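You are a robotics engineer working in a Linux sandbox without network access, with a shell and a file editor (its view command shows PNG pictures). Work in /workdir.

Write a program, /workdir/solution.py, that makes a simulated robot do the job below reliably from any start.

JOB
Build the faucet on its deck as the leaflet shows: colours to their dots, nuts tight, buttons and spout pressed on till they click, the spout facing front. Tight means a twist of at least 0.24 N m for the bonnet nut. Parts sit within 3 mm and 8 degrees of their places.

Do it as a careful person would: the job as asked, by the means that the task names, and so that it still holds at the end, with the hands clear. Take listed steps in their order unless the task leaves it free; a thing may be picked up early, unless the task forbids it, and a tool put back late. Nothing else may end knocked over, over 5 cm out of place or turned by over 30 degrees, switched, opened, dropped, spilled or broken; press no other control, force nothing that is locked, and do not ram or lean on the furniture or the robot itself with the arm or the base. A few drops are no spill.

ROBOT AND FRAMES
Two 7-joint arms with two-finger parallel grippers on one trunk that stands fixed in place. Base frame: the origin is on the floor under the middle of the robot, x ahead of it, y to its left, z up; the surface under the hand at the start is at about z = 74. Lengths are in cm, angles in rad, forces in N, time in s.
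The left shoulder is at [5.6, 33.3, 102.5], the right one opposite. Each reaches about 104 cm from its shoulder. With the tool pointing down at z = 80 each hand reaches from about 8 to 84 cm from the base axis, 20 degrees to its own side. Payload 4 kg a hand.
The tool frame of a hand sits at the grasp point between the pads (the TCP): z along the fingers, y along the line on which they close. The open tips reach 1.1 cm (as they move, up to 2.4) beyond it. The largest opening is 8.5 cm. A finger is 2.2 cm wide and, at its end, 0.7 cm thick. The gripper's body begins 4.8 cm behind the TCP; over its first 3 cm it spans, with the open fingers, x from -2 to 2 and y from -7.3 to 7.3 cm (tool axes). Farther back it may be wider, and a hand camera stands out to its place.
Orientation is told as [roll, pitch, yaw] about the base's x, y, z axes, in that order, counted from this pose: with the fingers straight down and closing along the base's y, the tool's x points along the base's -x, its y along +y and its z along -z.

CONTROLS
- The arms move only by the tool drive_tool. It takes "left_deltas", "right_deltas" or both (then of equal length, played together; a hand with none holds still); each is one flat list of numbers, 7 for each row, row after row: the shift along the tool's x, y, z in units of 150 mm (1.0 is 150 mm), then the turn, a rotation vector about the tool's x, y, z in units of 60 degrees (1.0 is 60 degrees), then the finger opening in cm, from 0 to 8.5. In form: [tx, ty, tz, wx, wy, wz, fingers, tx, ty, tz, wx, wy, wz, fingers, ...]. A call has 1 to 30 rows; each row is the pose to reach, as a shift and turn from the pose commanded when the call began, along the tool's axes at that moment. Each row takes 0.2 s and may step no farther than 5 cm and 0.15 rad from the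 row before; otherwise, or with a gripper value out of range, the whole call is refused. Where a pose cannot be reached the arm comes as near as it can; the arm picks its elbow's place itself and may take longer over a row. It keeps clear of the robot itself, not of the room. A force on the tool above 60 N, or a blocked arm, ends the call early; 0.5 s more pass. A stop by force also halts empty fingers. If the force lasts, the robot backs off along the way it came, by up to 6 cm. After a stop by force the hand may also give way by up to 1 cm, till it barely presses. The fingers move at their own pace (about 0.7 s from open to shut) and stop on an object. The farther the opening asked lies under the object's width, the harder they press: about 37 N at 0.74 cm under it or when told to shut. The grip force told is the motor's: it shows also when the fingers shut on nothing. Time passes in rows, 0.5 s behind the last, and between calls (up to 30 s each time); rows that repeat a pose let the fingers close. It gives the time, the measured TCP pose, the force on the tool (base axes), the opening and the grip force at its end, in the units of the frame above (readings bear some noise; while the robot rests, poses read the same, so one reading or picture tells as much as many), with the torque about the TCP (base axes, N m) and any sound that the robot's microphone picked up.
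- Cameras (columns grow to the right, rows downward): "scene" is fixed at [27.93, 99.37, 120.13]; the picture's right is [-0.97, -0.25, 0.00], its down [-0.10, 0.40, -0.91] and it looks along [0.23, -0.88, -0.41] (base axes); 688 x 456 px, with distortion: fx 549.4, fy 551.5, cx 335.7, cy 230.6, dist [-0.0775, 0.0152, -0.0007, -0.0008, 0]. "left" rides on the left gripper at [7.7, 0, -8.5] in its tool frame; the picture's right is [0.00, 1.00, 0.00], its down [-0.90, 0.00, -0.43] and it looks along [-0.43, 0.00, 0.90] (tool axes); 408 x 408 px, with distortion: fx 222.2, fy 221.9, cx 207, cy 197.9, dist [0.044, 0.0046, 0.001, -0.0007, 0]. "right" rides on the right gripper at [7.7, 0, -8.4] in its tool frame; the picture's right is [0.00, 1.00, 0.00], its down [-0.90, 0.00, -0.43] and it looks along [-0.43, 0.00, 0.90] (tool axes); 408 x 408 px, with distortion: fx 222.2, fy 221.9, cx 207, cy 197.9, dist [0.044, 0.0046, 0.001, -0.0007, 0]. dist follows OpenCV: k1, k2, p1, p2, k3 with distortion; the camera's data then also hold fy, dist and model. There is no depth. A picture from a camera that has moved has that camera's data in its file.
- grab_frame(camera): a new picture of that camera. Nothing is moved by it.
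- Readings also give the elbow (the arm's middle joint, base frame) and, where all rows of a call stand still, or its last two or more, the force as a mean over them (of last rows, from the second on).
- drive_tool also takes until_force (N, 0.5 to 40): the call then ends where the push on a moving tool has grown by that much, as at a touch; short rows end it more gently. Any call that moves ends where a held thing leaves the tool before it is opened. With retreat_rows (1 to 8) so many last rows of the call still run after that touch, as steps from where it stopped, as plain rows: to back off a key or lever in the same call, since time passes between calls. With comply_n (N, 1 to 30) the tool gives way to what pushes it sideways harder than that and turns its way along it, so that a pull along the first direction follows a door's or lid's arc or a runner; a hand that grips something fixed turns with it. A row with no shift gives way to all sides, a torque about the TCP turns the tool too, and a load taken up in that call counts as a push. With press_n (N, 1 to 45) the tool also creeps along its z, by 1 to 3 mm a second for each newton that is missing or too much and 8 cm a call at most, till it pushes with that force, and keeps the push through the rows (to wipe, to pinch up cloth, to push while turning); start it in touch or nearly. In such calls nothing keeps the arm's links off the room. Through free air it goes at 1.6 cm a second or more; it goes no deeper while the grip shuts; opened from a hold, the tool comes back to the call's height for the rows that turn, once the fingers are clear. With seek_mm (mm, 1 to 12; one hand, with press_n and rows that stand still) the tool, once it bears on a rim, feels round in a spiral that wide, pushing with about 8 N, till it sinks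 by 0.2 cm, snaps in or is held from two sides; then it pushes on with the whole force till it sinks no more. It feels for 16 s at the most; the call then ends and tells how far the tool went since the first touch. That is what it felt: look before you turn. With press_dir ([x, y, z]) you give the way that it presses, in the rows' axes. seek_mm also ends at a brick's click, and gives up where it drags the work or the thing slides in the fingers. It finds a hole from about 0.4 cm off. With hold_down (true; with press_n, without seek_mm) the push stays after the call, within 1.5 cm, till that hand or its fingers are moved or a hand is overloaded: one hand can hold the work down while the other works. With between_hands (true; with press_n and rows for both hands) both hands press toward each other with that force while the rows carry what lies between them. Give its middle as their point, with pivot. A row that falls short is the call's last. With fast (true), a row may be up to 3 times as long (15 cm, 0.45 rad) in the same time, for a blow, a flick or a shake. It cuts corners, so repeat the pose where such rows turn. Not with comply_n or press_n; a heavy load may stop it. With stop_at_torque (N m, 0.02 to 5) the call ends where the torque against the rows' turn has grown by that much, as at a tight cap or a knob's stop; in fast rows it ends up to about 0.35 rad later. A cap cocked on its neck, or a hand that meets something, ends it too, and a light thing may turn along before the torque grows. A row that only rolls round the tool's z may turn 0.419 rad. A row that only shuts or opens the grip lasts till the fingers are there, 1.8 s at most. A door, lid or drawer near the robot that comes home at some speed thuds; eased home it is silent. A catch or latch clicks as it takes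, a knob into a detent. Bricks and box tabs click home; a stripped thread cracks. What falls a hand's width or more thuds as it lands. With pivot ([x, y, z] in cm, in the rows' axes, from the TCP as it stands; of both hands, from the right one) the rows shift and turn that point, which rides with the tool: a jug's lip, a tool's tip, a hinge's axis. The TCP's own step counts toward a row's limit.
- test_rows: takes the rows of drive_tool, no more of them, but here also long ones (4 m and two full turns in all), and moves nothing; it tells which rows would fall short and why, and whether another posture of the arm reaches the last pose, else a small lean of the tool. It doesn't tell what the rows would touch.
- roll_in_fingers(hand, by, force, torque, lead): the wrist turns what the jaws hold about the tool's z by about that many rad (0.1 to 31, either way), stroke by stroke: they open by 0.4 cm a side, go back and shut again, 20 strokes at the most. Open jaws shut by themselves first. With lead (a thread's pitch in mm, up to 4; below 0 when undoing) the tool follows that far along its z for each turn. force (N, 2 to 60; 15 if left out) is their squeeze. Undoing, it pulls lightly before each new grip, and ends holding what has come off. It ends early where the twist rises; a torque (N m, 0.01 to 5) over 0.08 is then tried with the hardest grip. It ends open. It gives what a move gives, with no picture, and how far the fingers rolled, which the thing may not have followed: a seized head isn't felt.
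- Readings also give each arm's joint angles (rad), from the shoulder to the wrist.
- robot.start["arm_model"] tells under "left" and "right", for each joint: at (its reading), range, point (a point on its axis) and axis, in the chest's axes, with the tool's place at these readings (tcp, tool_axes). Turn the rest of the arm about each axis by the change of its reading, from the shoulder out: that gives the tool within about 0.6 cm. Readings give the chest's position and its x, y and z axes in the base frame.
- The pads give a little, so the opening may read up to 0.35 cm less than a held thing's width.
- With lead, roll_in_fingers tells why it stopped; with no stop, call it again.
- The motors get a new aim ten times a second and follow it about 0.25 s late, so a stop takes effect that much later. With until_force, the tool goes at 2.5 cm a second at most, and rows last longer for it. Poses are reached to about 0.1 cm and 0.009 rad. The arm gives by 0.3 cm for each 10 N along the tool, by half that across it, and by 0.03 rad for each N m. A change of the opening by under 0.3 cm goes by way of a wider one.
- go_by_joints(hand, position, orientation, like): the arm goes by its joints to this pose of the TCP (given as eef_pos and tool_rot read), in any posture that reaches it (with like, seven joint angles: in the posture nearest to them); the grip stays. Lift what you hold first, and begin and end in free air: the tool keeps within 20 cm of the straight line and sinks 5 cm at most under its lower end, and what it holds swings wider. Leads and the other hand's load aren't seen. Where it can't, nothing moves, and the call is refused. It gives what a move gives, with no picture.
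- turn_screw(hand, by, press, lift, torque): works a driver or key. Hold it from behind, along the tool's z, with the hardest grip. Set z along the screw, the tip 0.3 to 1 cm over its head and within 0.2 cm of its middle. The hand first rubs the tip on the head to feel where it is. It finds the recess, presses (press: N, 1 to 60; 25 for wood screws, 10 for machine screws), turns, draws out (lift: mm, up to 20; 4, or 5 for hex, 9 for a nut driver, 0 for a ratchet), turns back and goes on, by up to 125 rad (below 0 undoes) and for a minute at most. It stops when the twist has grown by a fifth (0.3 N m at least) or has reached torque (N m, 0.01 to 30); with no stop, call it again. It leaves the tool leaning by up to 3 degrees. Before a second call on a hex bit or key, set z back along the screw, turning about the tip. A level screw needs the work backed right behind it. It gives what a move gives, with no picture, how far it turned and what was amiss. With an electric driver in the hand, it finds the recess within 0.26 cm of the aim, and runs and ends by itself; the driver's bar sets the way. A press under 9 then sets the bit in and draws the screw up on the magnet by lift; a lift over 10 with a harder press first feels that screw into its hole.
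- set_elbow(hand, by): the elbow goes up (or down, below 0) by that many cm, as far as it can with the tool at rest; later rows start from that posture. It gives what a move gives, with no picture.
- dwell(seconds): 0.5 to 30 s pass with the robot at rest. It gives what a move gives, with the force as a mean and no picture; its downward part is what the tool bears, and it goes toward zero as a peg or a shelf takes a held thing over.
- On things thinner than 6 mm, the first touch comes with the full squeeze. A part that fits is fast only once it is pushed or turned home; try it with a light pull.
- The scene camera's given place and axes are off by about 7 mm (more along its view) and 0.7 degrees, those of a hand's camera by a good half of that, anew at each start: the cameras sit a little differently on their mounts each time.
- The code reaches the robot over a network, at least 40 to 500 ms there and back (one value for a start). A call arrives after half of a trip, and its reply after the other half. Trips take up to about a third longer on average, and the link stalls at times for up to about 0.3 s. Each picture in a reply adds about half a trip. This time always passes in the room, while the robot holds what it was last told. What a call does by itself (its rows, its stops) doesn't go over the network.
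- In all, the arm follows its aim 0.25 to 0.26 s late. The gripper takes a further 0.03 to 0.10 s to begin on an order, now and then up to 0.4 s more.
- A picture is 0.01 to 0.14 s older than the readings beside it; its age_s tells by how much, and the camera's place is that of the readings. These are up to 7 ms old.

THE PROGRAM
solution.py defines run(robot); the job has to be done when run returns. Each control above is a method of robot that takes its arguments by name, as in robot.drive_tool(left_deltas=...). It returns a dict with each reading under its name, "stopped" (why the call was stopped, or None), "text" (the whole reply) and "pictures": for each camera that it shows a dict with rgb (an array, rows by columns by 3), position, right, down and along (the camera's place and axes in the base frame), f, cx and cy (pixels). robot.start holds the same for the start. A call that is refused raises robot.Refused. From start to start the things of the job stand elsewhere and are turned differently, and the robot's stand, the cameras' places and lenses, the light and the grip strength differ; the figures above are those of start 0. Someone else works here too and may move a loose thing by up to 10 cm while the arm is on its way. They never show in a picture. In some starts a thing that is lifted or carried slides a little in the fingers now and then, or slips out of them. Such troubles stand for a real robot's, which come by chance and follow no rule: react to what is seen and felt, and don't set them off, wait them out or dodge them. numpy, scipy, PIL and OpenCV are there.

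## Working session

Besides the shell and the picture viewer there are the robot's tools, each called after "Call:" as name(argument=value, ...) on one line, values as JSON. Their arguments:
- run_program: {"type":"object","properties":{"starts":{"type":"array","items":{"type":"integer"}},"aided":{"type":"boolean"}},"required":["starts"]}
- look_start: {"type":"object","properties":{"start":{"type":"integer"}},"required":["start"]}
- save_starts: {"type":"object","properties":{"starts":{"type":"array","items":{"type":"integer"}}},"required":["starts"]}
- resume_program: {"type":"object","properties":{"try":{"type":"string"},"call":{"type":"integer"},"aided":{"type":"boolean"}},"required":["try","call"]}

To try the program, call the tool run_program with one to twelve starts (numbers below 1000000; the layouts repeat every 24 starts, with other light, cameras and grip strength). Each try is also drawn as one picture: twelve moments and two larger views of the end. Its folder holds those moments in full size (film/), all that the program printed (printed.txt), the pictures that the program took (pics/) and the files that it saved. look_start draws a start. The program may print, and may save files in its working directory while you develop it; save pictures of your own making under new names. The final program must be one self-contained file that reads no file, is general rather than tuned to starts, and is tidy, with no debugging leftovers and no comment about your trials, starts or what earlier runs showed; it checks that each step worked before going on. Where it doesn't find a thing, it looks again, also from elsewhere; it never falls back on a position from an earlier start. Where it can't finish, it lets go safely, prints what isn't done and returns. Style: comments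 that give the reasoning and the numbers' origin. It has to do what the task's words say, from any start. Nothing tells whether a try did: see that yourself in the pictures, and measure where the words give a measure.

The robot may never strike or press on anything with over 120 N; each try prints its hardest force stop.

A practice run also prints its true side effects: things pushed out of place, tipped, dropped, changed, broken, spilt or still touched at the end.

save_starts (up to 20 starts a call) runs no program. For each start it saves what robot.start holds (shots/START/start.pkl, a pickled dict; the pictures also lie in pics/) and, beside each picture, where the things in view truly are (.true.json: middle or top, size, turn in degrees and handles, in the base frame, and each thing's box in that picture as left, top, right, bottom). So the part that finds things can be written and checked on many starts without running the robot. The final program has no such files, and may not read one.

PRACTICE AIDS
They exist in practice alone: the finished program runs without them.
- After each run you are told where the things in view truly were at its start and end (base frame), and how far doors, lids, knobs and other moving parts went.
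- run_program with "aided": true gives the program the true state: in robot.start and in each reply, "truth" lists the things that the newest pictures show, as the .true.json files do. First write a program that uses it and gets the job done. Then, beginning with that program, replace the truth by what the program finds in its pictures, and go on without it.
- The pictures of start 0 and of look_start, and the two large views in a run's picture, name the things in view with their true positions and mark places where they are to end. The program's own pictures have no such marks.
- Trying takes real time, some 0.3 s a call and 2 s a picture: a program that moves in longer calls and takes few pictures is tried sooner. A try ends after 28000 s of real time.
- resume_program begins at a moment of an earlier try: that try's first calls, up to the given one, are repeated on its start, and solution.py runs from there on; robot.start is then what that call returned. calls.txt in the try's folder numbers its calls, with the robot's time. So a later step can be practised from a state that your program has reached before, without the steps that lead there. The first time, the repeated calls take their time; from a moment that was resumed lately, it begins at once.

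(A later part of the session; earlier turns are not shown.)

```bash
        for name, z, inner, outer in zones:
            if name == "cross":
                wave, known = self.ring("grey", floor + z, inner, outer, lobes=4)
                share, yaw = np.minimum(np.abs(wave) / 0.17, 1), np.angle(wave) / 4
            else:
                tint = name.lstrip("-").replace("own", colour or "")
                share, known = self.ring(tint, floor + z, inner, outer)
                share = 1 - share if name[0] == "-" else share
            shares.append(np.clip(share, 0, 1) * known)
        return np.prod(shares, 0) ** (2 / len(shares)), yaw

    def peaks(self, zones, colour, floor, allowed, count, least):
        """The best matching places: (likeness, position, yaw)."""
        score, yaw = self.likeness(zones, colour, floor)
        score = score * allowed
        found = []
        while len(found) < count and score.max() > least:
            k = np.unravel_index(np.argmax(score), score.shape)
            found.append((float(score[k]), np.array([self.x[k], self.y[k], floor]), float(yaw[k])))
            score[np.hypot(self.x - self.x[k], self.y - self.y[k]) < 2.5] = 0
        return found


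def facing(views, pos, count=3):
    """The views that look most steeply down on a place."""
    usable = [v for v in views if v.shows(np.array([pos]), 0.3)[0]]
    return sorted(usable, key=lambda v: apart(v.eye, pos) / (v.eye[2] - pos[2]))[:count]


def measure(views, thing, span):
    """Fit a standing part to the pictures.  Returns the fitted part and the strength of its edges."""
    freedoms = on_table(span)
    if thing.kind in (HANDLE, SPOUT):
        freedoms.append(spin(UP, 0.15))
    if thing.kind is SPOUT:
        freedoms.append(spin(thing.axes[:, 1], 0.05))   # it leans on its peg
    pos, axes, quality = fit(views, thing.kind.shape, thing.pos, thing.axes, freedoms)
    return Thing(thing.kind, thing.colour, pos, axes), quality


def candidates(plan, kind, colour, floor, allowed, count):
    """Parts of one kind in the plan, as (score, part); colours and edges must both agree."""
    found = []
    for likeness, pos, yaw in plan.peaks(kind.zones, colour, floor, allowed, count, 0.15):
        views = facing(plan.views, pos + kind.height * UP)
        thing, quality = measure(views, Thing(kind, colour, pos, turn(yaw * UP)), 0.6)
        found.append((likeness * quality, thing))
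    return found


def find_dot(views, colour, near=None):
    """A coloured dot on the deck's grey top: (likeness, position), or None."""
    low, high = BENCH if near is None else (near[:2] - 4, near[:2] + 4)
    zones = [("own", 0, 0, 0.5), ("grey", 0, 1.0, 1.25)]
    found = [peak[:2] for view in views for peak in Plan([view], low, high).peaks(zones, colour, DECK_TOP, 1, 1, 0.4)]
    return max(found, key=lambda peak: peak[0], default=None)


@dataclass
class Deck:
    pos: np.ndarray   # the foot of the middle post
    yaw: float        # of its x, which points to the back
    sides: dict       # for each dot's colour, +1 on the left or -1 on the right

    def at(self, x, y, z):
        return np.r_[(self.pos + turn(self.yaw * UP) @ [x, y, 0])[:2], z]

    def valve(self, colour, z):
        return self.at(0, self.sides[colour] * VALVE_Y, z)


def find_deck(views):
    """The deck from its two dots, which lie 20.4 apart along its front."""
    red, blue = (find_dot(views, colour) for colour in ("red", "blue"))
    if red is None or blue is None or abs(apart(red[1], blue[1]) - 2 * VALVE_Y) > 2.5:
        return None
    side = 1 if red[1][1] > blue[1][1] else -1
    left = side * (red[1] - blue[1])
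    yaw = np.arctan2(-left[0], left[1])
    return Deck((red[1] + blue[1]) / 2 - DOT_X * heading(yaw), yaw, {"red": side, "blue": -side})


DOT, VALVE_RIM, HOLE = flat(0.7), flat(1.03, 1.35), flat(1.41)


def calibrate(views, deck):
    """Solve for both cameras' mount errors and the deck's place, from the deck's known marks.

    First the dots alone, found by colour however far off; then, twice, all marks by their edges.
    Returns the median misfit in pixels.
    """
    cameras = list({id(v.camera): v.camera for v in views}.values())
    dots = [(DOT, (DOT_X, side * VALVE_Y, DECK_TOP), 1.0, colour) for colour, side in deck.sides.items()]
    rims = [(VALVE_RIM, (0, side * VALVE_Y, VALVE_TOP), 0.5, None) for side in (1, -1)]
    for marks in [dots] + 2 * [dots + rims + [(HOLE, (0, HOLE_Y, DECK_TOP), 0.7, None)]]:
        sightings = []
        for view, (shape, place, weight, colour) in itertools.product(views, marks):
            pos = deck.at(*place)
            if marks is dots:
                dot = find_dot([view], colour, pos)
                if dot is None:
                    continue
                pos = dot[1]
            rim = pos + (shape[0].rings[-1][0] + 0.2) * np.array([heading(k * PI / 4) for k in range(8)])
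            if view.shows(rim, 0.3).all() and apart(view.eye, pos) < 1.1 * (view.eye[2] - pos[2]):
                pos, _, quality = fit([view], shape, pos, np.eye(3), on_table(0.4))
                if quality > 0.35:
                    sightings.append((view, place, view.pixels(pos), weight))
        if min(sum(s[0].camera is camera for s in sightings) for camera in cameras) < 4:
            return np.inf

        def misfit(x):
            deck.pos[:2], deck.yaw = x[:2], x[2]
            for k, camera in enumerate(cameras):
                camera.error = x[3 + 6 * k:9 + 6 * k].copy()
            for view in views:
                view.refresh()
            # The mounts are told to be off by some 0.4 cm and 0.007 rad; a mark reads to 0.15 px.
            prior = [camera.error * 0.15 / np.repeat([0.4, 0.007], 3) for camera in cameras]
            return np.concatenate([w * (v.pixels(deck.at(*place)) - uv) for v, place, uv, w in sightings] + prior)

        guess = np.concatenate([deck.pos[:2], [deck.yaw]] + [camera.error for camera in cameras])
        best = least_squares(misfit, guess, loss="soft_l1", f_scale=0.2, x_scale="jac")
        left_over = np.median(np.abs(misfit(best.x)))
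    return left_over


def find_leaflet(views, deck):
    """Middle of the leaflet's lower edge and its yaw: paper just within its outline, mat just outside."""
    across = np.linspace(1 - LEAFLET_HALF, LEAFLET_HALF - 1, 14)
    ends = [(side, z) for side in (-1, 1) for z in (0.5, 1, 1.5, 2, 3, 4, 5)]
    inner = np.array([(0.5 * LEAFLET_LEAN, y, 0.5) for y in across]
                     + [(z * LEAFLET_LEAN, side * (LEAFLET_HALF - 0.5), z) for side, z in ends])
    outer = np.array([(-0.9, y, 0) for y in across] + [(z - 0.5, side * (LEAFLET_HALF + 1.0), 0) for side, z in ends])
    best, spans = np.r_[deck.at(22, 2.5, 0)[:2], 0], np.array([12, 14, 0.24])   # it stands behind the gaskets
    for per_side in (12, 4):
        grid = best + spans * np.array(list(itertools.product(np.linspace(-1, 1, 2 * per_side + 1), repeat=3)))
        cos, sin = np.cos(grid[:, 2:]), np.sin(grid[:, 2:])
        score = 1
        for tint, q in (("paper", inner), ("mat", outer)):
            points = np.dstack([grid[:, :1] + cos * q[:, 0] - sin * q[:, 1], grid[:, 1:2] + sin * q[:, 0] + cos * q[:, 1],
                                TABLE + q[:, 2] + 0 * cos])
            total, seen = np.sum([view.sample(tint, points) for view in facing_region(views, best[:2], 42)], 0)
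            score = score * (total / np.maximum(seen, 0.5)).mean(1)
        good = score >= score.max() - 0.01
        best, spans = grid[good].mean(0) if per_side == 4 else grid[np.argmax(score)], spans * 1.5 / per_side
    return np.r_[best[:2], TABLE], best[2], float(score.max())


def facing_region(views, pos, radius):
    return [view for view in views if apart(view.eye, pos) < radius] or views


def find_blocks(plan):
    """The wooden racks and holders as rectangles: (middle, yaw, half sizes)."""
    total, weights = plan.tint("wood", TABLE + 1.3)
    wood = (total > 0.4 * weights + 0.01).astype(np.uint8)
    wood = cv2.morphologyEx(wood, cv2.MORPH_OPEN, np.ones((4, 4), np.uint8))
    blocks = []
    for outline in cv2.findContours(wood, cv2.RETR_EXTERNAL, cv2.CHAIN_APPROX_SIMPLE)[0]:
        (x, y), sizes, degrees = cv2.minAreaRect(np.ascontiguousarray(outline[:, 0, ::-1]))
        if cv2.contourArea(outline) * plan.CELL ** 2 > 8:
            blocks.append((np.r_[plan.low + plan.CELL * np.array([x, y]), TABLE], np.radians(degrees),
                           plan.CELL * (np.array(sizes) + 1) / 2))
    return blocks


def find_spout(views, near, span):
    """The standing spout near a place: grey along its bend and not beside it.  Returns (score, part)."""
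    line = spout_line(np.linspace(0, PI, 11))
    offsets = np.arange(-span, span + 0.1, 0.6)
    grid = np.array(list(itertools.product(offsets + near[0], offsets + near[1], np.arange(0, 2 * PI, PI / 24))))
    cos, sin = np.cos(grid[:, 2:]), np.sin(grid[:, 2:])
    views = facing(views, np.r_[near[:2], TABLE + 10], 4)
    if not views:
        return 0.0, None

    def share(tint, q):
        points = np.dstack([grid[:, :1] + cos * q[:, 0] - sin * q[:, 1], grid[:, 1:2] + sin * q[:, 0] + cos * q[:, 1],
                            HOLDER_TOP + q[:, 2] + 0 * cos])
        total, seen = np.sum([view.sample(tint, points) for view in views], 0)
        return (total / np.maximum(seen, 0.5)).mean(1)

    holder = np.array([(x, y, 0) for x in (-2, 0, 2.5, 5, 7) for y in (-2, 2)], float)
    score = (share("grey", line) * (1 - share("grey", np.vstack([line[3:8] + 1.8 * EY, line[3:8] - 1.8 * EY])))
             * (0.3 + share("warm", holder)))
    x, y, yaw = grid[np.argmax(score)]
    spout, quality = measure(views, Thing(SPOUT, None, np.array([x, y, HOLDER_TOP]), turn(yaw * UP)), 0.6)
    return float(score.max() * quality), spout


E
cd /workdir; cat > build.sh <<'E'
cd /workdir; cat src/*.py > faucet.py
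E
sh build.sh; cat > t_find.py <<'E'
from faucet import *
import pickle,glob,time,sys,json
np.set_printoptions(suppress=True,precision=3,linewidth=200)
def tool(read,h): return np.array(read[h+'_eef_pos']), Rotation.from_euler('xyz',read[h+'_tool_rot']).as_matrix()@np.diag([-1.,1,-1])
NAMES={'base gasket':(GASKET,None),'red cartridge':(CARTRIDGE,'red'),'blue cartridge':(CARTRIDGE,'blue'),'bonnet nut':(NUT,None),'valve cover':(COVER,None),'cross handle':(HANDLE,None),'red index button':(BUTTON,'red'),'blue index button':(BUTTON,'blue'),'swivel bush':(BUSH,None),'spout flange':(FLANGE,None),'sprayer collar':(COLLAR,None),'side sprayer':(SPRAYER,None)}
if __name__=='__main__':
  for s in (0,19):
    run=f'runs/008_start{s}'; S=pickle.load(open(f'shots/{s}/start.pkl','rb'))
    cams={h:Camera(S['pictures'][h],*tool(S,h)) for h in('left','right')}
    L=lambda pat:[View(pickle.load(open(f,'rb'))['pic'],cams[h],0) for h in cams for f in sorted(glob.glob(f'{run}/{pat}_{h}.pkl'))]
    sv,cv=L('sv*'),L('cal*')
    truth=[t for c in('scene','left','right') for t in json.load(open(f'shots/{s}/pics/000_{c}.true.json'))['things']]
    t=time.time(); deck=find_deck(sv); print(deck,time.time()-t)
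    print(calibrate(sv+cv,deck),deck,[c.error for c in cams.values()],time.time()-t)
    print(find_leaflet(sv,deck),time.time()-t)
    plan=Plan(sv,*BENCH); B=find_blocks(plan); print(B,time.time()-t)
    for b in B:
        sc,sp=find_spout(sv,b[0],4.2); print('spout',round(sc,2),sp and (sp.pos,sp.yaw,sp.axes[:,2]))
    print(time.time()-t)
    for kind,col,n in KIT:
        print(kind.name,col,end=': ')
        for sc,th in candidates(plan,kind,col,RACK_TOP if kind is GASKET else TABLE,1,n+2):
            d=[th.pos[:2]-tt['centre'][:2] for tt in truth if NAMES.get(tt['name'])==(kind,col) and apart(th.pos,tt['centre'])<2]
            print('%.2f'%sc,('err',np.round(d[0],2)) if d else np.round(th.pos[:2],1),end='; ')
        print()
    print(time.time()-t)
E
python3 t_find.py | sed 's/array//g;s/np.float64//g'
```

```text
Deck(pos=([55.199,  1.719, 77.5  ]), yaw=(-0.019228399099706864), sides={'red': 1, 'blue': -1}) 0.6439309120178223
0.08522046205868605 Deck(pos=([54.929,  2.269, 77.5  ]), yaw=(-0.0022444985358130985), sides={'red': 1, 'blue': -1}) [([ 0.247, -0.113,  0.789, -0.002, -0.014,  0.002]), ([-0.243,  0.134, -0.051, -0.002, -0.007, -0.   ])] 1.942312240600586
(([75.934,  3.991, 74.   ]), (-0.023750000000000007), 0.8522428870201111) 2.178600549697876
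[(([66.095, -6.546, 74.   ]), (0.09065988742783067), ([2.898, 1.286])), (([65.9,  1.1, 74. ]), (1.5707963267948966), ([2.8, 2.8])), (([65.6,  9.7, 74. ]), (1.5707963267948966), ([2.8, 2.9])), (([ 61.6, -45.7,  74. ]), (1.5707963267948966), ([3.2, 1.7])), (([55.3, 31.8, 74. ]), (1.5707963267948966), ([6.3, 2.4])), (([ 55.3, -28.3,  74. ]), (1.5707963267948966), ([7. , 2.6])), (([ 55.824, -46.214,  74.   ]), (0.07677189349485254), ([3.498, 3.352])), (([ 48.3, -73.8,  74. ]), (1.5707963267948966), ([4.3, 2.4]))] 2.260239839553833
spout 0.1 (([65.263, -5.001, 75.1  ]), (1.8132258491836042), ([-0.008,  0.051,  0.999]))
spout 0.08 (([63.808,  2.762, 75.1  ]), (-1.2349788016368055), ([ 0.002, -0.004,  1.   ]))
spout 0.08 (([65.669,  7.182, 75.1  ]), (1.4946604133265609), ([-0.002, -0.022,  1.   ]))
spout 0.03 (([ 57.38 , -43.478,  75.1  ]), (-0.8932104138055116), ([-0.001,  0.003,  1.   ]))
spout 0.01 (([54.116, 32.728, 75.1  ]), (2.2557700531452625), ([ 0.023, -0.029,  0.999]))
spout 0.12 (([ 55.503, -28.162,  75.1  ]), (1.7380366960913065), ([-0.003,  0.034,  0.999]))
spout 0.04 (([ 56.525, -44.794,  75.1  ]), (-2.520478058646908), ([-0.002, -0.001,  1.   ]))
spout 0.03 (([ 43.816, -74.177,  75.1  ]), (0.47382564391501514), ([-0.045, -0.019,  0.999]))
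4.027974367141724
gasket None: 0.54 ('err', ([0.04, 0.04])); 0.55 ('err', ([-0.07,  0.08])); 0.54 ('err', ([0.07, 0.13])); 0.09 [62.5 16.9]; 0.07 [62.4  2.7]; 
cartridge red: 0.55 ('err', ([0.02, 0.12])); 
cartridge blue: 0.41 ('err', ([0.04, 0.08])); 
bonnet nut None: 0.77 ('err', ([-0.05,  0.06])); 0.69 [55.7 21.4]; 0.18 [ 47.8 -71.5]; 0.12 [66.1 -5.4]; 
valve cover None: 0.42 ('err', ([-0.  ,  0.03])); 0.40 ('err', ([ 0.03, -0.03])); 0.14 [ 51.5 -18.4]; 0.00 [ 58.8 -17.8]; 
cross handle None: 0.46 ('err', ([0.06, 0.13])); 0.43 ('err', ([0.05, 0.11])); 0.10 [ 29.7 -57.9]; 0.10 [83.1 30.5]; 
index button red: 0.58 ('err', ([0.  , 0.12])); 0.28 [38.3 15.8]; 0.14 [50.3 11.8]; 
index button blue: 0.56 [74.6 33. ]; 0.24 [68.  24.1]; 0.17 [50.2 -8. ]; 
swivel bush None: 0.71 ('err', ([-0.05,  0.1 ])); 0.26 [53.6 55.3]; 0.25 [ 62.1 -25.6]; 
spout flange None: 0.54 ('err', ([-0.03,  0.09])); 0.08 [ 78.  -35.9]; 0.09 [ 69.3 -26.5]; 
sprayer collar None: 0.54 ('err', ([0.03, 0.13])); 0.03 [38.2 15.5]; 0.03 ('err', ([0.56, 1.79])); 
side sprayer None: 0.51 ('err', ([0.02, 0.11])); 0.07 [29.1 58.8]; 0.06 [ 32.9 -76.1]; 
6.456040859222412
Deck(pos=([59.37,  7.7 , 77.5 ]), yaw=(-0.11942892601833635), sides={'red': 1, 'blue': -1}) 0.6468102931976318
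0.07358316246598873 Deck(pos=([59.339,  7.897, 77.5  ]), yaw=(-0.05429236137586358), sides={'red': 1, 'blue': -1}) [([ 0.044,  0.479,  0.031, -0.008, -0.003, -0.003]), ([ 0.197, -0.324, -0.631, -0.   ,  0.001, -0.001])] 1.9191734790802002
(([81.724,  6.137, 74.   ]), (0.03437499999999996), 0.8438565731048584) 2.138849973678589
[(([72.971, 13.937, 74.   ]), (1.4601391871829597), ([2.75 , 2.971])), (([71.819,  5.111, 74.   ]), (1.4410937238053125), ([2.557, 3.002])), (([ 67.958, -41.24 ,  74.   ]), (0.36397895329206437), ([5.262, 3.291])), (([60.3, 36.6, 74. ]), (1.5707963267948966), ([6.3, 2.4])), (([ 60.3, -23.5,  74. ]), (1.5707963267948966), ([7. , 2.6])), (([ 53.3, -71.5,  74. ]), (1.5707963267948966), ([6.6, 2.4]))] 2.213618040084839
spout 0.1 (([71.787, 10.474, 75.1  ]), (1.5188884899191852), ([0.001, 0.006, 1.   ]))
spout 0.07 (([72.614,  6.598, 75.1  ]), (-1.824508724579864), ([0.014, 0.048, 0.999]))
spout 0.23 (([ 69.43, -40.83,  75.1 ]), (-2.7996032961961363), ([0.026, 0.01 , 1.   ]))
spout 0.02 (([63.787, 33.616, 75.1  ]), (-1.0430387143147326), ([ 0.019, -0.029,  0.999]))
spout 0.05 (([ 59.927, -20.338,  75.1  ]), (0.12780353316159904), ([-0.064, -0.014,  0.998]))
spout 0.2 (([ 53.949, -73.771,  75.1  ]), (1.641711309747325), ([-0.003, -0.014,  1.   ]))
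3.7330429553985596
gasket None: 0.66 ('err', ([ 0.11, -0.02])); 0.64 ('err', ([ 0.09, -0.11])); 0.63 ('err', ([ 0.1 , -0.04])); 0.02 [57.2 70. ]; 0.11 [ 61.9 -12.9]; 
cartridge red: 0.58 ('err', ([-0.01, -0.02])); 
cartridge blue: 0.45 ('err', ([-0.  , -0.04])); 
bonnet nut None: 0.71 ('err', ([ 0.07, -0.02])); 0.66 [67.7 31.5]; 0.16 [ 53.4 -66.8]; 0.25 [60.3 33.3]; 
valve cover None: 0.40 ('err', ([0.17, 0.04])); 0.46 ('err', ([-0.02, -0.08])); 0.25 [63.4 20.7]; 0.09 [ 63.6 -34.8]; 
cross handle None: 0.46 ('err', ([ 0.06, -0.06])); 0.45 ('err', ([0.02, 0.06])); 0.08 [ 63.  -10.4]; 0.11 [67.9 52.2]; 
index button red: 0.62 ('err', ([0.05, 0.07])); 0.37 [69.5 60.5]; 0.10 [56.5 18.1]; 
index button blue: 0.59 [81.6 42.3]; 0.33 [75.1 39.3]; 0.15 [54.6 -1.7]; 
swivel bush None: 0.66 ('err', ([ 0.16, -0.02])); 0.27 [67.3 53.9]; 0.12 [81.5 25.6]; 
spout flange None: 0.58 ('err', ([ 0.05, -0.05])); 0.11 [ 67.5 -24.3]; 0.10 [ 41.2 -10.5]; 
sprayer collar None: 0.60 ('err', ([ 0.22, -0.06])); 0.05 [70.  60.3]; 0.03 ('err', ([-1.09,  0.89])); 
side sprayer None: 0.50 ('err', ([ 0.24, -0.01])); 0.14 [ 36.2 -56.6]; 0.05 [ 30.5 -15.6]; 
5.980927467346191
```

```bash
cd /workdir && ls && cat build.sh && cat src/a_head.py src/b_shapes.py
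```

```text
__pycache__
base.py
build.sh
cal0.py
col.py
dims.py
faucet.py
geo.py
mont.py
pics
runs
shots
side.py
solution.py
sp.py
src
start0
t_find.py
tab.py
v
vis.py
cd /workdir; cat src/*.py > faucet.py
"""Builds the kitchen faucet of the leaflet on its deck.

The hand cameras survey the bench and are calibrated on the deck.  Each part is then
found by its colours, measured by fitting its outline to close pictures, gripped with
the hand and the lean that reach it, set in by feel and looked at once more.

Lengths are in cm, angles in rad, forces in N.  The sizes of the parts, the deck and the
gripper were measured in calibrated camera pictures, to about half a millimetre.
"""
import itertools
from dataclasses import dataclass

import cv2
import numpy as np
from scipy.optimize import least_squares
from scipy.spatial.transform import Rotation

PI = np.pi
EX, EY, UP = np.eye(3)
TABLE = 74.0
BENCH = np.array([[26.0, -78.0], [98.0, 70.0]])   # corners of the stretch that the arms can work

# The deck, from the foot of its middle post: x to the back, y to the left; heights over the floor.
DECK_TOP = TABLE + 3.5
VALVE_TOP = DECK_TOP + 2.9
POST_TOP = DECK_TOP + 5.9
VALVE_Y, DOT_X, HOLE_Y = 10.2, -4.2, -18.8
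DECK_MIDDLE_Y, DECK_HALF = -4.0, (5.5, 18.5)

# The leaflet's stand: half its width, its height, and how far it leans back per cm of height.
LEAFLET_HALF, LEAFLET_HEIGHT, LEAFLET_LEAN = 20.5, 26.5, 0.54

# The spout: radius of its bend, and the height over its foot at which the bend begins.
BEND, BEND_Z = 4.5, 8.6


class Trouble(Exception):
    """A step went wrong in a way that another attempt may mend."""


class GiveUp(Exception):
    """The job cannot be carried on."""


def unit(v):
    v = np.asarray(v, float)
    return v / np.maximum(np.linalg.norm(v, axis=-1, keepdims=True), 1e-9)


def turn(rotvec):
    return Rotation.from_rotvec(rotvec).as_matrix()


def heading(angle):
    return np.array([np.cos(angle), np.sin(angle), 0.0])


def wrap(angle, period=2 * PI):
    return (angle + period / 2) % period - period / 2


def apart(a, b):
    """Distance seen from above."""
    return float(np.hypot(a[0] - b[0], a[1] - b[1]))


def ramp(x, zero, one):
    return np.clip((x - zero) / (one - zero), 0, 1).astype(np.float32)


# ---------------------------------------------------------------------------------- shapes

class Lathe:
    """A round body about its own z, with the edges that a camera sees on it.

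    outer and bore are lists of (radius, height); rings are the corners that show as edges.
    """

    def __init__(self, outer, bore=((0, 0), (0, 1)), rings=(), at=(0, 0, 0), axis=UP):
        self.outer, self.bore, self.rings = np.array(outer, float), np.array(bore, float), rings
        self.at = np.array(at, float)
        self.axes = Rotation.align_vectors([axis], [UP])[0].as_matrix()

    def inside(self, points):
        q = (points - self.at) @ self.axes
        rho, z = np.hypot(q[..., 0], q[..., 1]), q[..., 2]
        bore = np.interp(z, self.bore[:, 1], self.bore[:, 0])
        skin = 0.035   # so that a point on the surface does not hide itself
        return ((z > self.outer[0, 1] + skin) & (z < self.outer[-1, 1] - skin)
                & (rho < np.interp(z, self.outer[:, 1], self.outer[:, 0]) - skin)
                & ((bore == 0) | (rho > bore + skin)))

    def edges(self, eye):
        """Points and directions of the rings and of the flanks' outline, six to the cm."""
        eye = (eye - self.at) @ self.axes
        points, along = [np.zeros((0, 3))], [np.zeros((0, 3))]
        for r, z in self.rings:
            a = np.linspace(0, 2 * PI, 4 * int(max(5, 9 * r)), endpoint=False)
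            points.append(np.c_[r * np.cos(a), r * np.sin(a), np.full(len(a), z)])
            along.append(np.c_[-np.sin(a), np.cos(a), 0 * a])
        facing, off = np.arctan2(eye[1], eye[0]), max(np.hypot(eye[0], eye[1]), 1e-6)
        for (r0, z0), (r1, z1) in zip(self.outer, self.outer[1:]):
            grazing = (r0 + (r1 - r0) / max(z1 - z0, 1e-6) * (eye[2] - z0)) / off
            if z1 - z0 < 0.5 or abs(grazing) > 0.9:
                continue
            for a in (facing + np.arccos(grazing), facing - np.arccos(grazing)):
                foot, top = r0 * heading(a) + z0 * UP, r1 * heading(a) + z1 * UP
                n = max(1, int(6 * np.linalg.norm(np.cross(top - foot, unit(eye - foot)))))
                points.append(foot + (np.arange(n)[:, None] + 0.5) / n * (top - foot))
                along.append(np.tile(unit(top - foot), (n, 1)))
        return np.vstack(points) @ self.axes.T + self.at, np.vstack(along) @ self.axes.T

    def surface(self):
        """Points on the outer surface, for the room that the body takes."""
        a = np.arange(8) * PI / 4
        q = np.vstack([np.c_[r * np.cos(a), r * np.sin(a), np.full(8, z)] for r, z in self.outer])
        return q @ self.axes.T + self.at


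def seen_edges(shape, eye):
    """The edges of a shape (a list of lathes) that it does not hide from the eye itself."""
    points, along = (np.vstack(x) for x in zip(*(piece.edges(eye) for piece in shape)))
    steps = np.linspace(0.35, 3.3, 40)[:, None] ** 2
    sight = points[:, None] + unit(eye - points)[:, None] * steps
    hidden = np.any([piece.inside(sight).any(1) for piece in shape], 0)
    return points[~hidden], along[~hidden]


def flat(*radii):
    return [Lathe([(0, 0), (0, 0.01)], rings=[(r, 0) for r in radii])]


def spout_line(angles):
    """The middle of the spout's bend; its foot is at the origin and its outlet toward +x."""
    return np.c_[BEND * (1 - np.cos(angles)), 0 * angles, BEND_Z + BEND * np.sin(angles)]


def spout_shape():
    line = spout_line(np.linspace(0, PI, 11))
    bend = [Lathe([(0.9, -0.1), (0.9, np.linalg.norm(b - a) + 0.1)], at=a, axis=unit(b - a))
            for a, b in zip(line, line[1:])]
    return bend + [Lathe([(1.35, 0), (1.35, 3.7), (1.05, 4.7), (0.9, 4.7), (0.9, BEND_Z)],
                         rings=[(1.35, 0), (1.05, 4.7)]),
                   Lathe([(1.1, 6.2), (1.1, 7.7), (0.9, 7.7), (0.9, BEND_Z)],
                         rings=[(1.1, 6.2), (1.1, 7.7)], at=2 * BEND * EX)]


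def handle_shape():
    arm = [(0.45, 1.0), (0.45, 2.3), (0.65, 2.45), (0.65, 2.75), (0.38, 3.0)]
    return [Lathe([(1.1, 0), (1.1, 2)], [(0.43, 0), (0.43, 2)], [(1.1, 0), (1.1, 2), (0.43, 2)])] + [
        Lathe(arm, rings=[(0.65, 2.6), (0.38, 3.0)], at=1.2 * UP, axis=heading(k * PI / 2)) for k in range(4)]


@dataclass(eq=False)
class Kind:
    """One sort of part.

    zones tell how it looks from above: (tint, height, inner radius, outer radius), where a
    tint with a leading "-" must be absent and "own" stands for the part's red or blue.
    width is what the jaws close on, tip the height of their ends over the part's foot, and
    lean the most that the tool may lean when the part is set into its place.
    """
    name: str
    shape: list
    zones: list
    width: float
    tip: float
    lean: float

    def __post_init__(self):
        self.surface = np.vstack([piece.surface() for piece in self.shape])
        self.height = self.surface[:, 2].max()
        self.radius = np.hypot(*self.surface[:, :2].T).max()


GASKET = Kind("gasket", [Lathe([(2.6, 0), (2.6, 0.4)], [(1.5, 0), (1.5, 0.4)], [(2.6, 0), (2.6, 0.4), (1.5, 0.4)])],
              [("dark", 0.4, 1.7, 2.35), ("-dark", 0.4, 0, 1.0), ("-dark", 0.3, 3.1, 3.5)], 5.2, -0.25, 0.65)
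CARTRIDGE = Kind("cartridge",
                 [Lathe([(0.95, 0.1), (0.95, 2.1), (1.28, 2.1), (1.28, 2.5), (0.72, 2.5), (0.72, 3.7),
                         (0.38, 3.7), (0.38, 7.1)], rings=[(0.95, 0.1), (1.28, 2.1), (1.28, 2.5), (0.36, 7.07)])],
                 [("own", 2.4, 0.6, 1.1), ("warm", 6.6, 0, 0.2), ("warm", 5.2, 0, 0.2), ("-own", 2.3, 2.0, 2.5)],
                 0.8, 4.6, 0.65)
NUT = Kind("bonnet nut", [Lathe([(1.8, 0), (1.8, 1.6)], [(1.45, 0), (1.45, 1.2), (0.8, 1.2), (0.8, 1.6)],
                                [(1.78, 0), (1.8, 1.57), (0.8, 1.6)])],
           [("warm", 1.6, 1.0, 1.6), ("-warm", 0.8, 2.5, 2.9), ("-pale", 1.6, 0, 0.5)], 3.55, 0.3, 0.0)
COVER = Kind("valve cover", [Lathe([(2.6, 0), (2.6, 1.2), (2.35, 1.6), (2.2, 4.2), (0.55, 4.7)],
                                   [(2.05, 0), (2.05, 4.0), (0.55, 4.0), (0.55, 4.7)],
                                   [(2.6, 0), (2.2, 4.2), (0.55, 4.7)])],
             [("grey", 4.45, 0.8, 1.9), ("mat", 2.3, 3.6, 4.1), ("-dark", 4.45, 0.8, 1.9)], 4.55, 2.0, 0.65)
HANDLE = Kind("cross handle", handle_shape(),
              [("grey", 2.0, 0.5, 1.0), ("cross", 1.3, 1.5, 2.8), ("mat", 1.0, 3.6, 4.0)], 3.3, 0.4, 0.0)
BUTTON = Kind("index button", [Lathe([(0.93, 0), (0.93, 1.1), (0.5, 1.33)], rings=[(0.92, 0.03), (0.93, 1.08)])],
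              [("own", 1.0, 0, 0.65), ("-own", 0.7, 1.45, 1.9), ("-warm", 5.2, 0, 0.3)], 1.88, 0.25, 0.0)
BUSH = Kind("swivel bush", [Lathe([(1.39, 0), (1.39, 2)], [(0.95, 0), (0.95, 2)], [(1.39, 0), (1.39, 2), (0.98, 2)])],
            [("white", 2.0, 1.0, 1.3), ("-white", 2.0, 0, 0.5), ("mat", 1.0, 2.1, 2.7)], 2.75, 0.4, 0.65)
FLANGE = Kind("spout flange", [Lathe([(2.6, 0), (2.6, 0.85), (2.1, 1.4)], [(1.5, 0), (1.5, 1.4)],
                                     [(2.6, 0), (2.6, 0.85), (2.1, 1.4), (1.5, 1.4)])],
              [("grey", 1.25, 1.65, 2.35), ("mat", 0.7, 0, 0.8), ("mat", 0.5, 3.1, 3.6)], 5.18, 0.17, 0.35)
SPOUT = Kind("spout", spout_shape(), [], 1.8, 7.6, 0.35)
COLLAR = Kind("sprayer collar", [Lathe([(1.35, 0), (1.35, 1.8), (2.1, 1.8), (2.1, 3)], [(0.95, 0), (0.95, 2.6), (1.2, 3)],
                                       [(1.35, 0), (2.1, 1.8), (2.1, 3), (0.95, 2.6)])],
              [("dark", 3.0, 1.2, 1.9), ("black", 2.7, 0, 0.6), ("mat", 2.3, 2.8, 3.3)], 4.15, 1.95, 0.35)
SPRAYER = Kind("side sprayer", [Lathe([(0.85, 0), (0.85, 2.2), (1.28, 2.2), (1.4, 8.5), (1.5, 8.6), (1.75, 9.3),
                                       (1.75, 10.3), (1.4, 10.8)],
                                      rings=[(0.85, 0), (1.28, 2.2), (1.5, 8.6), (1.75, 9.3), (1.75, 10.3)])],
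               [("dark", 10.3, 0, 1.45), ("-black", 10.8, 0, 0.5), ("-dark", 9.7, 2.4, 2.9)], 3.45, 8.2, 0.65)

# The parts that lie about on the bench: (kind, colour, how many).
KIT = [(GASKET, None, 3), (CARTRIDGE, "red", 1), (CARTRIDGE, "blue", 1), (NUT, None, 2), (COVER, None, 2),
       (HANDLE, None, 2), (BUTTON, "red", 1), (BUTTON, "blue", 1), (BUSH, None, 1), (FLANGE, None, 1),
       (COLLAR, None, 1), (SPRAYER, None, 1)]
RACK_TOP = TABLE + 1.4    # the gaskets lie on pedestals
HOLDER_TOP = TABLE + 1.1  # the spout stands on a peg in a wooden block


@dataclass(eq=False)
class Thing:
    """A part and where it is: the middle of its foot and its axes."""
    kind: Kind
    colour: str
    pos: np.ndarray
    axes: np.ndarray

    @property
    def name(self):
        return f"{self.colour} {self.kind.name}" if self.colour else self.kind.name

    @property
    def yaw(self):
        return np.arctan2(self.axes[1, 0], self.axes[0, 0])

    def surface(self):
        return self.kind.surface @ self.axes.T + self.pos
```

```bash
cd /workdir && cat src/c_view.py
```

```text
# -------------------------------------------------------------------------------- pictures

def tip_reach(opening):
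    """How far the finger ends lie beyond the TCP: 1.1 open, 2.4 shut, on links 5.7 long."""
    return np.sqrt(5.715 ** 2 - (opening / 2 - 0.55) ** 2) - 3.28


def mat_colour(pictures):
    """Log colour of the green mat, the white balance for all of one camera's pictures."""
    logs = np.vstack([log_colour(p["rgb"])[:200:3, ::3].reshape(-1, 3) for p in pictures])
    green = logs[(logs[:, 0] < -0.02) & (logs[:, 1] < 0.02) & (logs[:, 2] > 3.5)]
    if len(green) < 500:
        raise GiveUp("the bench is not in view")
    return np.median(green, 0)


def log_colour(rgb):
    logs = np.log(cv2.GaussianBlur(np.asarray(rgb, np.float32), (0, 0), 0.6) + 8)
    return np.dstack([logs[..., 0] - logs[..., 1], logs[..., 2] - logs[..., 1], logs[..., 1]])


class Camera:
    """A hand camera: its nominal mount, the error of that mount, and the mat's colour in it."""

    def __init__(self, picture, tool_pos, tool_axes):
        pos, axes = self.nominal(picture)
        self.mount_pos, self.mount_axes = (pos - tool_pos) @ tool_axes, tool_axes.T @ axes
        self.error = np.zeros(6)   # shift and turn, in the camera's own axes
        self.mat = mat_colour([picture])

    @staticmethod
    def nominal(picture):
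        axes = np.array([picture["right"], picture["down"], picture["along"]], float).T
        return np.array(picture["position"], float), Rotation.from_matrix(axes).as_matrix()


class View:
    """One picture of a hand camera, with the geometry and the colour classes read from it."""

    def __init__(self, picture, camera, opening):
        self.picture, self.camera, self.opening = picture, camera, opening
        self.rgb = np.asarray(picture["rgb"], np.uint8)
        self.size = np.array(self.rgb.shape[1::-1])
        self.focal = np.array([picture["f"], picture.get("fy", picture["f"])], float)
        self.centre = np.array([picture["cx"], picture["cy"]], float)
        self.dist = np.array(picture.get("dist", np.zeros(5)), float)
        self.given = Camera.nominal(picture)
        self.tool_axes = self.given[1] @ camera.mount_axes.T
        self.tool_pos = self.given[0] - self.tool_axes @ camera.mount_pos
        self.refresh()

    def refresh(self):
        """Take over the camera's present calibration."""
        pos, axes = self.given
        self.eye, self.axes = pos + axes @ self.camera.error[:3], axes @ turn(self.camera.error[3:])
        self._tints = self._slopes = None

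    def pixels(self, points):
        q = (np.asarray(points, float) - self.eye) @ self.axes
        x, y = (np.clip(q[..., k] / np.maximum(q[..., 2], 1e-3), -2, 2) for k in (0, 1))
        k1, k2, p1, p2 = self.dist[:4]
        rr = x * x + y * y
        grow = 1 + k1 * rr + k2 * rr * rr
        return np.stack([x * grow + 2 * p1 * x * y + p2 * (rr + 2 * x * x),
                         y * grow + p1 * (rr + 2 * y * y) + 2 * p2 * x * y], -1) * self.focal + self.centre

    def rays(self, pixels):
        lens = np.array([[self.focal[0], 0, self.centre[0]], [0, self.focal[1], self.centre[1]], [0, 0, 1]])
        q = cv2.undistortPoints(np.array(pixels, float).reshape(-1, 1, 2), lens, self.dist).reshape(-1, 2)
        return np.c_[q, np.ones(len(q))] @ self.axes.T

    def on_level(self, pixels, z):
        rays = self.rays(pixels)
        return self.eye + rays * ((z - self.eye[2]) / np.minimum(rays[:, 2], -0.05))[:, None]

    def behind_gripper(self, points, margin):
        """Whether the sight of each point crosses the fingers, their links or the palm."""
        eye = (self.eye - self.tool_pos) @ self.tool_axes
        sight = (points - self.tool_pos) @ self.tool_axes - eye
        half, tip = self.opening / 2, tip_reach(self.opening)
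        hidden = np.zeros(len(points), bool)
        for x in (2.0, 1.12, 0.4, -0.4, -1.12, -2.0):
            t = (x - eye[0]) / np.minimum(sight[:, 0], -1e-6)
            y, z = np.abs(eye[1] + t * sight[:, 1]), eye[2] + t * sight[:, 2]
            back = tip - z
            gap = np.interp(z, [-7.3, tip - 4.4], [0.6, half]) - margin
            flank = half + 1.5 + 1.3 * np.maximum(back - 3.2, 0) + margin
            begins = -margin if abs(x) < 2 else 3.7 - margin
            hidden |= (t < 1) & (((back > begins) & (y > gap) & (y < flank)) | (z < margin - 4.8))
        return hidden

    def shows(self, points, margin=0.1):
        uv = self.pixels(points)
        return (uv > 3).all(-1) & (uv < self.size - 4).all(-1) & ~self.behind_gripper(points, margin)

    @property
    def tints(self):
        """Soft maps (0 to 1) of the colour classes, and of where the gripper leaves the view free.

        Against the mat, in logs of red/green and blue/green: grey lies at (0.17, 0.11),
        red at (0.95, 0), blue at (-0.1, 0.55), wood at (0.39, -0.26), brass at (0.37, -0.52).
        """
        if self._tints is None:
            a, b, level = np.moveaxis(log_colour(self.rgb) - self.camera.mat.astype(np.float32), -1, 0)
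            cols, rows = np.meshgrid(np.arange(1.5, self.size[0], 4), np.arange(1.5, self.size[1], 4))
            far = self.eye + 100 * self.rays(np.c_[cols.ravel(), rows.ravel()])
            covered = self.behind_gripper(far, 0.3).reshape(cols.shape).astype(np.float32)
            free = (cv2.resize(covered, tuple(self.size)) < 0.25).astype(np.float32)
            mat = ramp(np.hypot(a, b), 0.15, 0.09)
            # Shadows of the arms darken whole stretches, so brightness counts against the mat nearby.
            small = cv2.resize(np.dstack([mat * free * level, mat * free]), (34, 34), interpolation=cv2.INTER_AREA)
            small = cv2.resize(cv2.GaussianBlur(small, (0, 0), 2.5), tuple(self.size))
            level = level - small[..., 0] / (small[..., 1] + 0.02)
            red = ramp(a, 0.45, 0.62) * ramp(b, -0.35, -0.22)
            warm = ramp(b, -0.1, -0.2) * (1 - red)
            grey = ramp(np.hypot(a - 0.18, b - 0.11), 0.17, 0.11) * ramp(a + 0.6 * b, 0.09, 0.16)
            self._tints = dict(
                free=free, mat=mat, red=red, blue=ramp(b - a, 0.25, 0.4), warm=warm, grey=grey,
                wood=warm * ramp(b, -0.46, -0.38), pale=ramp(level, -0.5, -0.2) * warm,
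                white=grey * ramp(level, 0.12, 0.3), paper=(1 - mat) * ramp(level, -0.2, 0.0),
                dark=ramp(np.hypot(a - 0.2, b - 0.1), 0.22, 0.15) * ramp(level, -0.1, -0.3),
                black=ramp(level, -0.9, -1.25))
        return self._tints

    def sample(self, tint, points):
        """The tint at points (rows, columns, 3) and how far each is in free view."""
        uv = self.pixels(points).astype(np.float32)
        free = cv2.remap(self.tints["free"], uv, None, cv2.INTER_LINEAR)
        return cv2.remap(self.tints[tint], uv, None, cv2.INTER_LINEAR) * free, free

    def edge_strength(self, uv, normal):
        """0 to 1 for an edge across each normal; it saturates, so that glints do not outweigh the rest."""
        if self._slopes is None:
            image = np.sqrt(self.rgb.astype(np.float32) + 6)
            image = cv2.resize(image / np.median(image[:200]), None, fx=2, fy=2, interpolation=cv2.INTER_CUBIC)
            image = cv2.GaussianBlur(image, (0, 0), 1.1)
            self._slopes = [cv2.Sobel(image, cv2.CV_32F, *order) / 4 for order in ((1, 0), (0, 1))]
        gx, gy = (cv2.remap(slope, (2 * uv + 0.5).astype(np.float32), None, cv2.INTER_LINEAR) for slope in self._slopes)
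        nx, ny = normal[:, :1].astype(np.float32), normal[:, 1:].astype(np.float32)
        across, lengthwise = gx * nx + gy * ny, gy * nx - gx * ny
        g = np.sqrt(np.einsum("...c,...c", across, across)) - 0.7 * np.sqrt(np.einsum("...c,...c", lengthwise, lengthwise))
        g = np.maximum(g, 0)
        return g / (g + 0.08)


def slide(direction, span):
    """A freedom for fit: a shift by up to span."""
    return np.r_[direction, 0, 0, 0] * span


def spin(axis, span):
    """A freedom for fit: a turn by up to span."""
    return np.r_[0, 0, 0, axis] * span


def on_table(span):
    return [slide(EX, span), slide(EY, span)]


def fit(views, shape, pos, axes, freedoms, pivot=None):
    """Move a shape within its freedoms till its edges lie on the pictures' edges.

    A grid search, each round three times as fine.  Returns place, axes and mean edge strength.
    """
    pos, freedoms = np.array(pos, float), np.array(freedoms, float)
    pivot = pos if pivot is None else pivot
    per_side = {1: 15, 2: 12, 3: 6, 4: 4}[len(freedoms)]
    quality = 0.0
    for _ in range(4):
        grid = np.array(list(itertools.product(np.linspace(-1, 1, 2 * per_side + 1), repeat=len(freedoms))))
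        total, count = np.zeros(len(grid)), 0
        for view in views:
            points, along = seen_edges(shape, (view.eye - pos) @ axes)
            points, along = points @ axes.T + pos, along @ axes.T
            free = view.shows(points)
            if free.sum() < 8:
                continue
            points, along = points[free], along[free]
            uv = view.pixels(points)
            tangent = unit(view.pixels(points + 0.01 * along) - uv)
            flows = np.array([view.pixels(points + 0.1 * (f[:3] + np.cross(f[3:], points - pivot))) - uv
                              for f in freedoms]) / 0.1
            moved = uv + (grid @ flows.reshape(len(flows), -1)).reshape(len(grid), -1, 2)
            total += view.edge_strength(moved, np.c_[-tangent[:, 1], tangent[:, 0]]).sum(1)
            count += len(points)
        if not count:
            break
        best = np.argmax(total - 1e-6 * (grid ** 2).sum(1))
        move, quality = grid[best] @ freedoms, total[best] / count
        pos, pivot = turn(move[3:]) @ (pos - pivot) + pivot + move[:3], pivot + move[:3]
        axes = turn(move[3:]) @ axes
        freedoms, per_side = freedoms * 1.3 / per_side, 3
    return pos, axes, quality
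```

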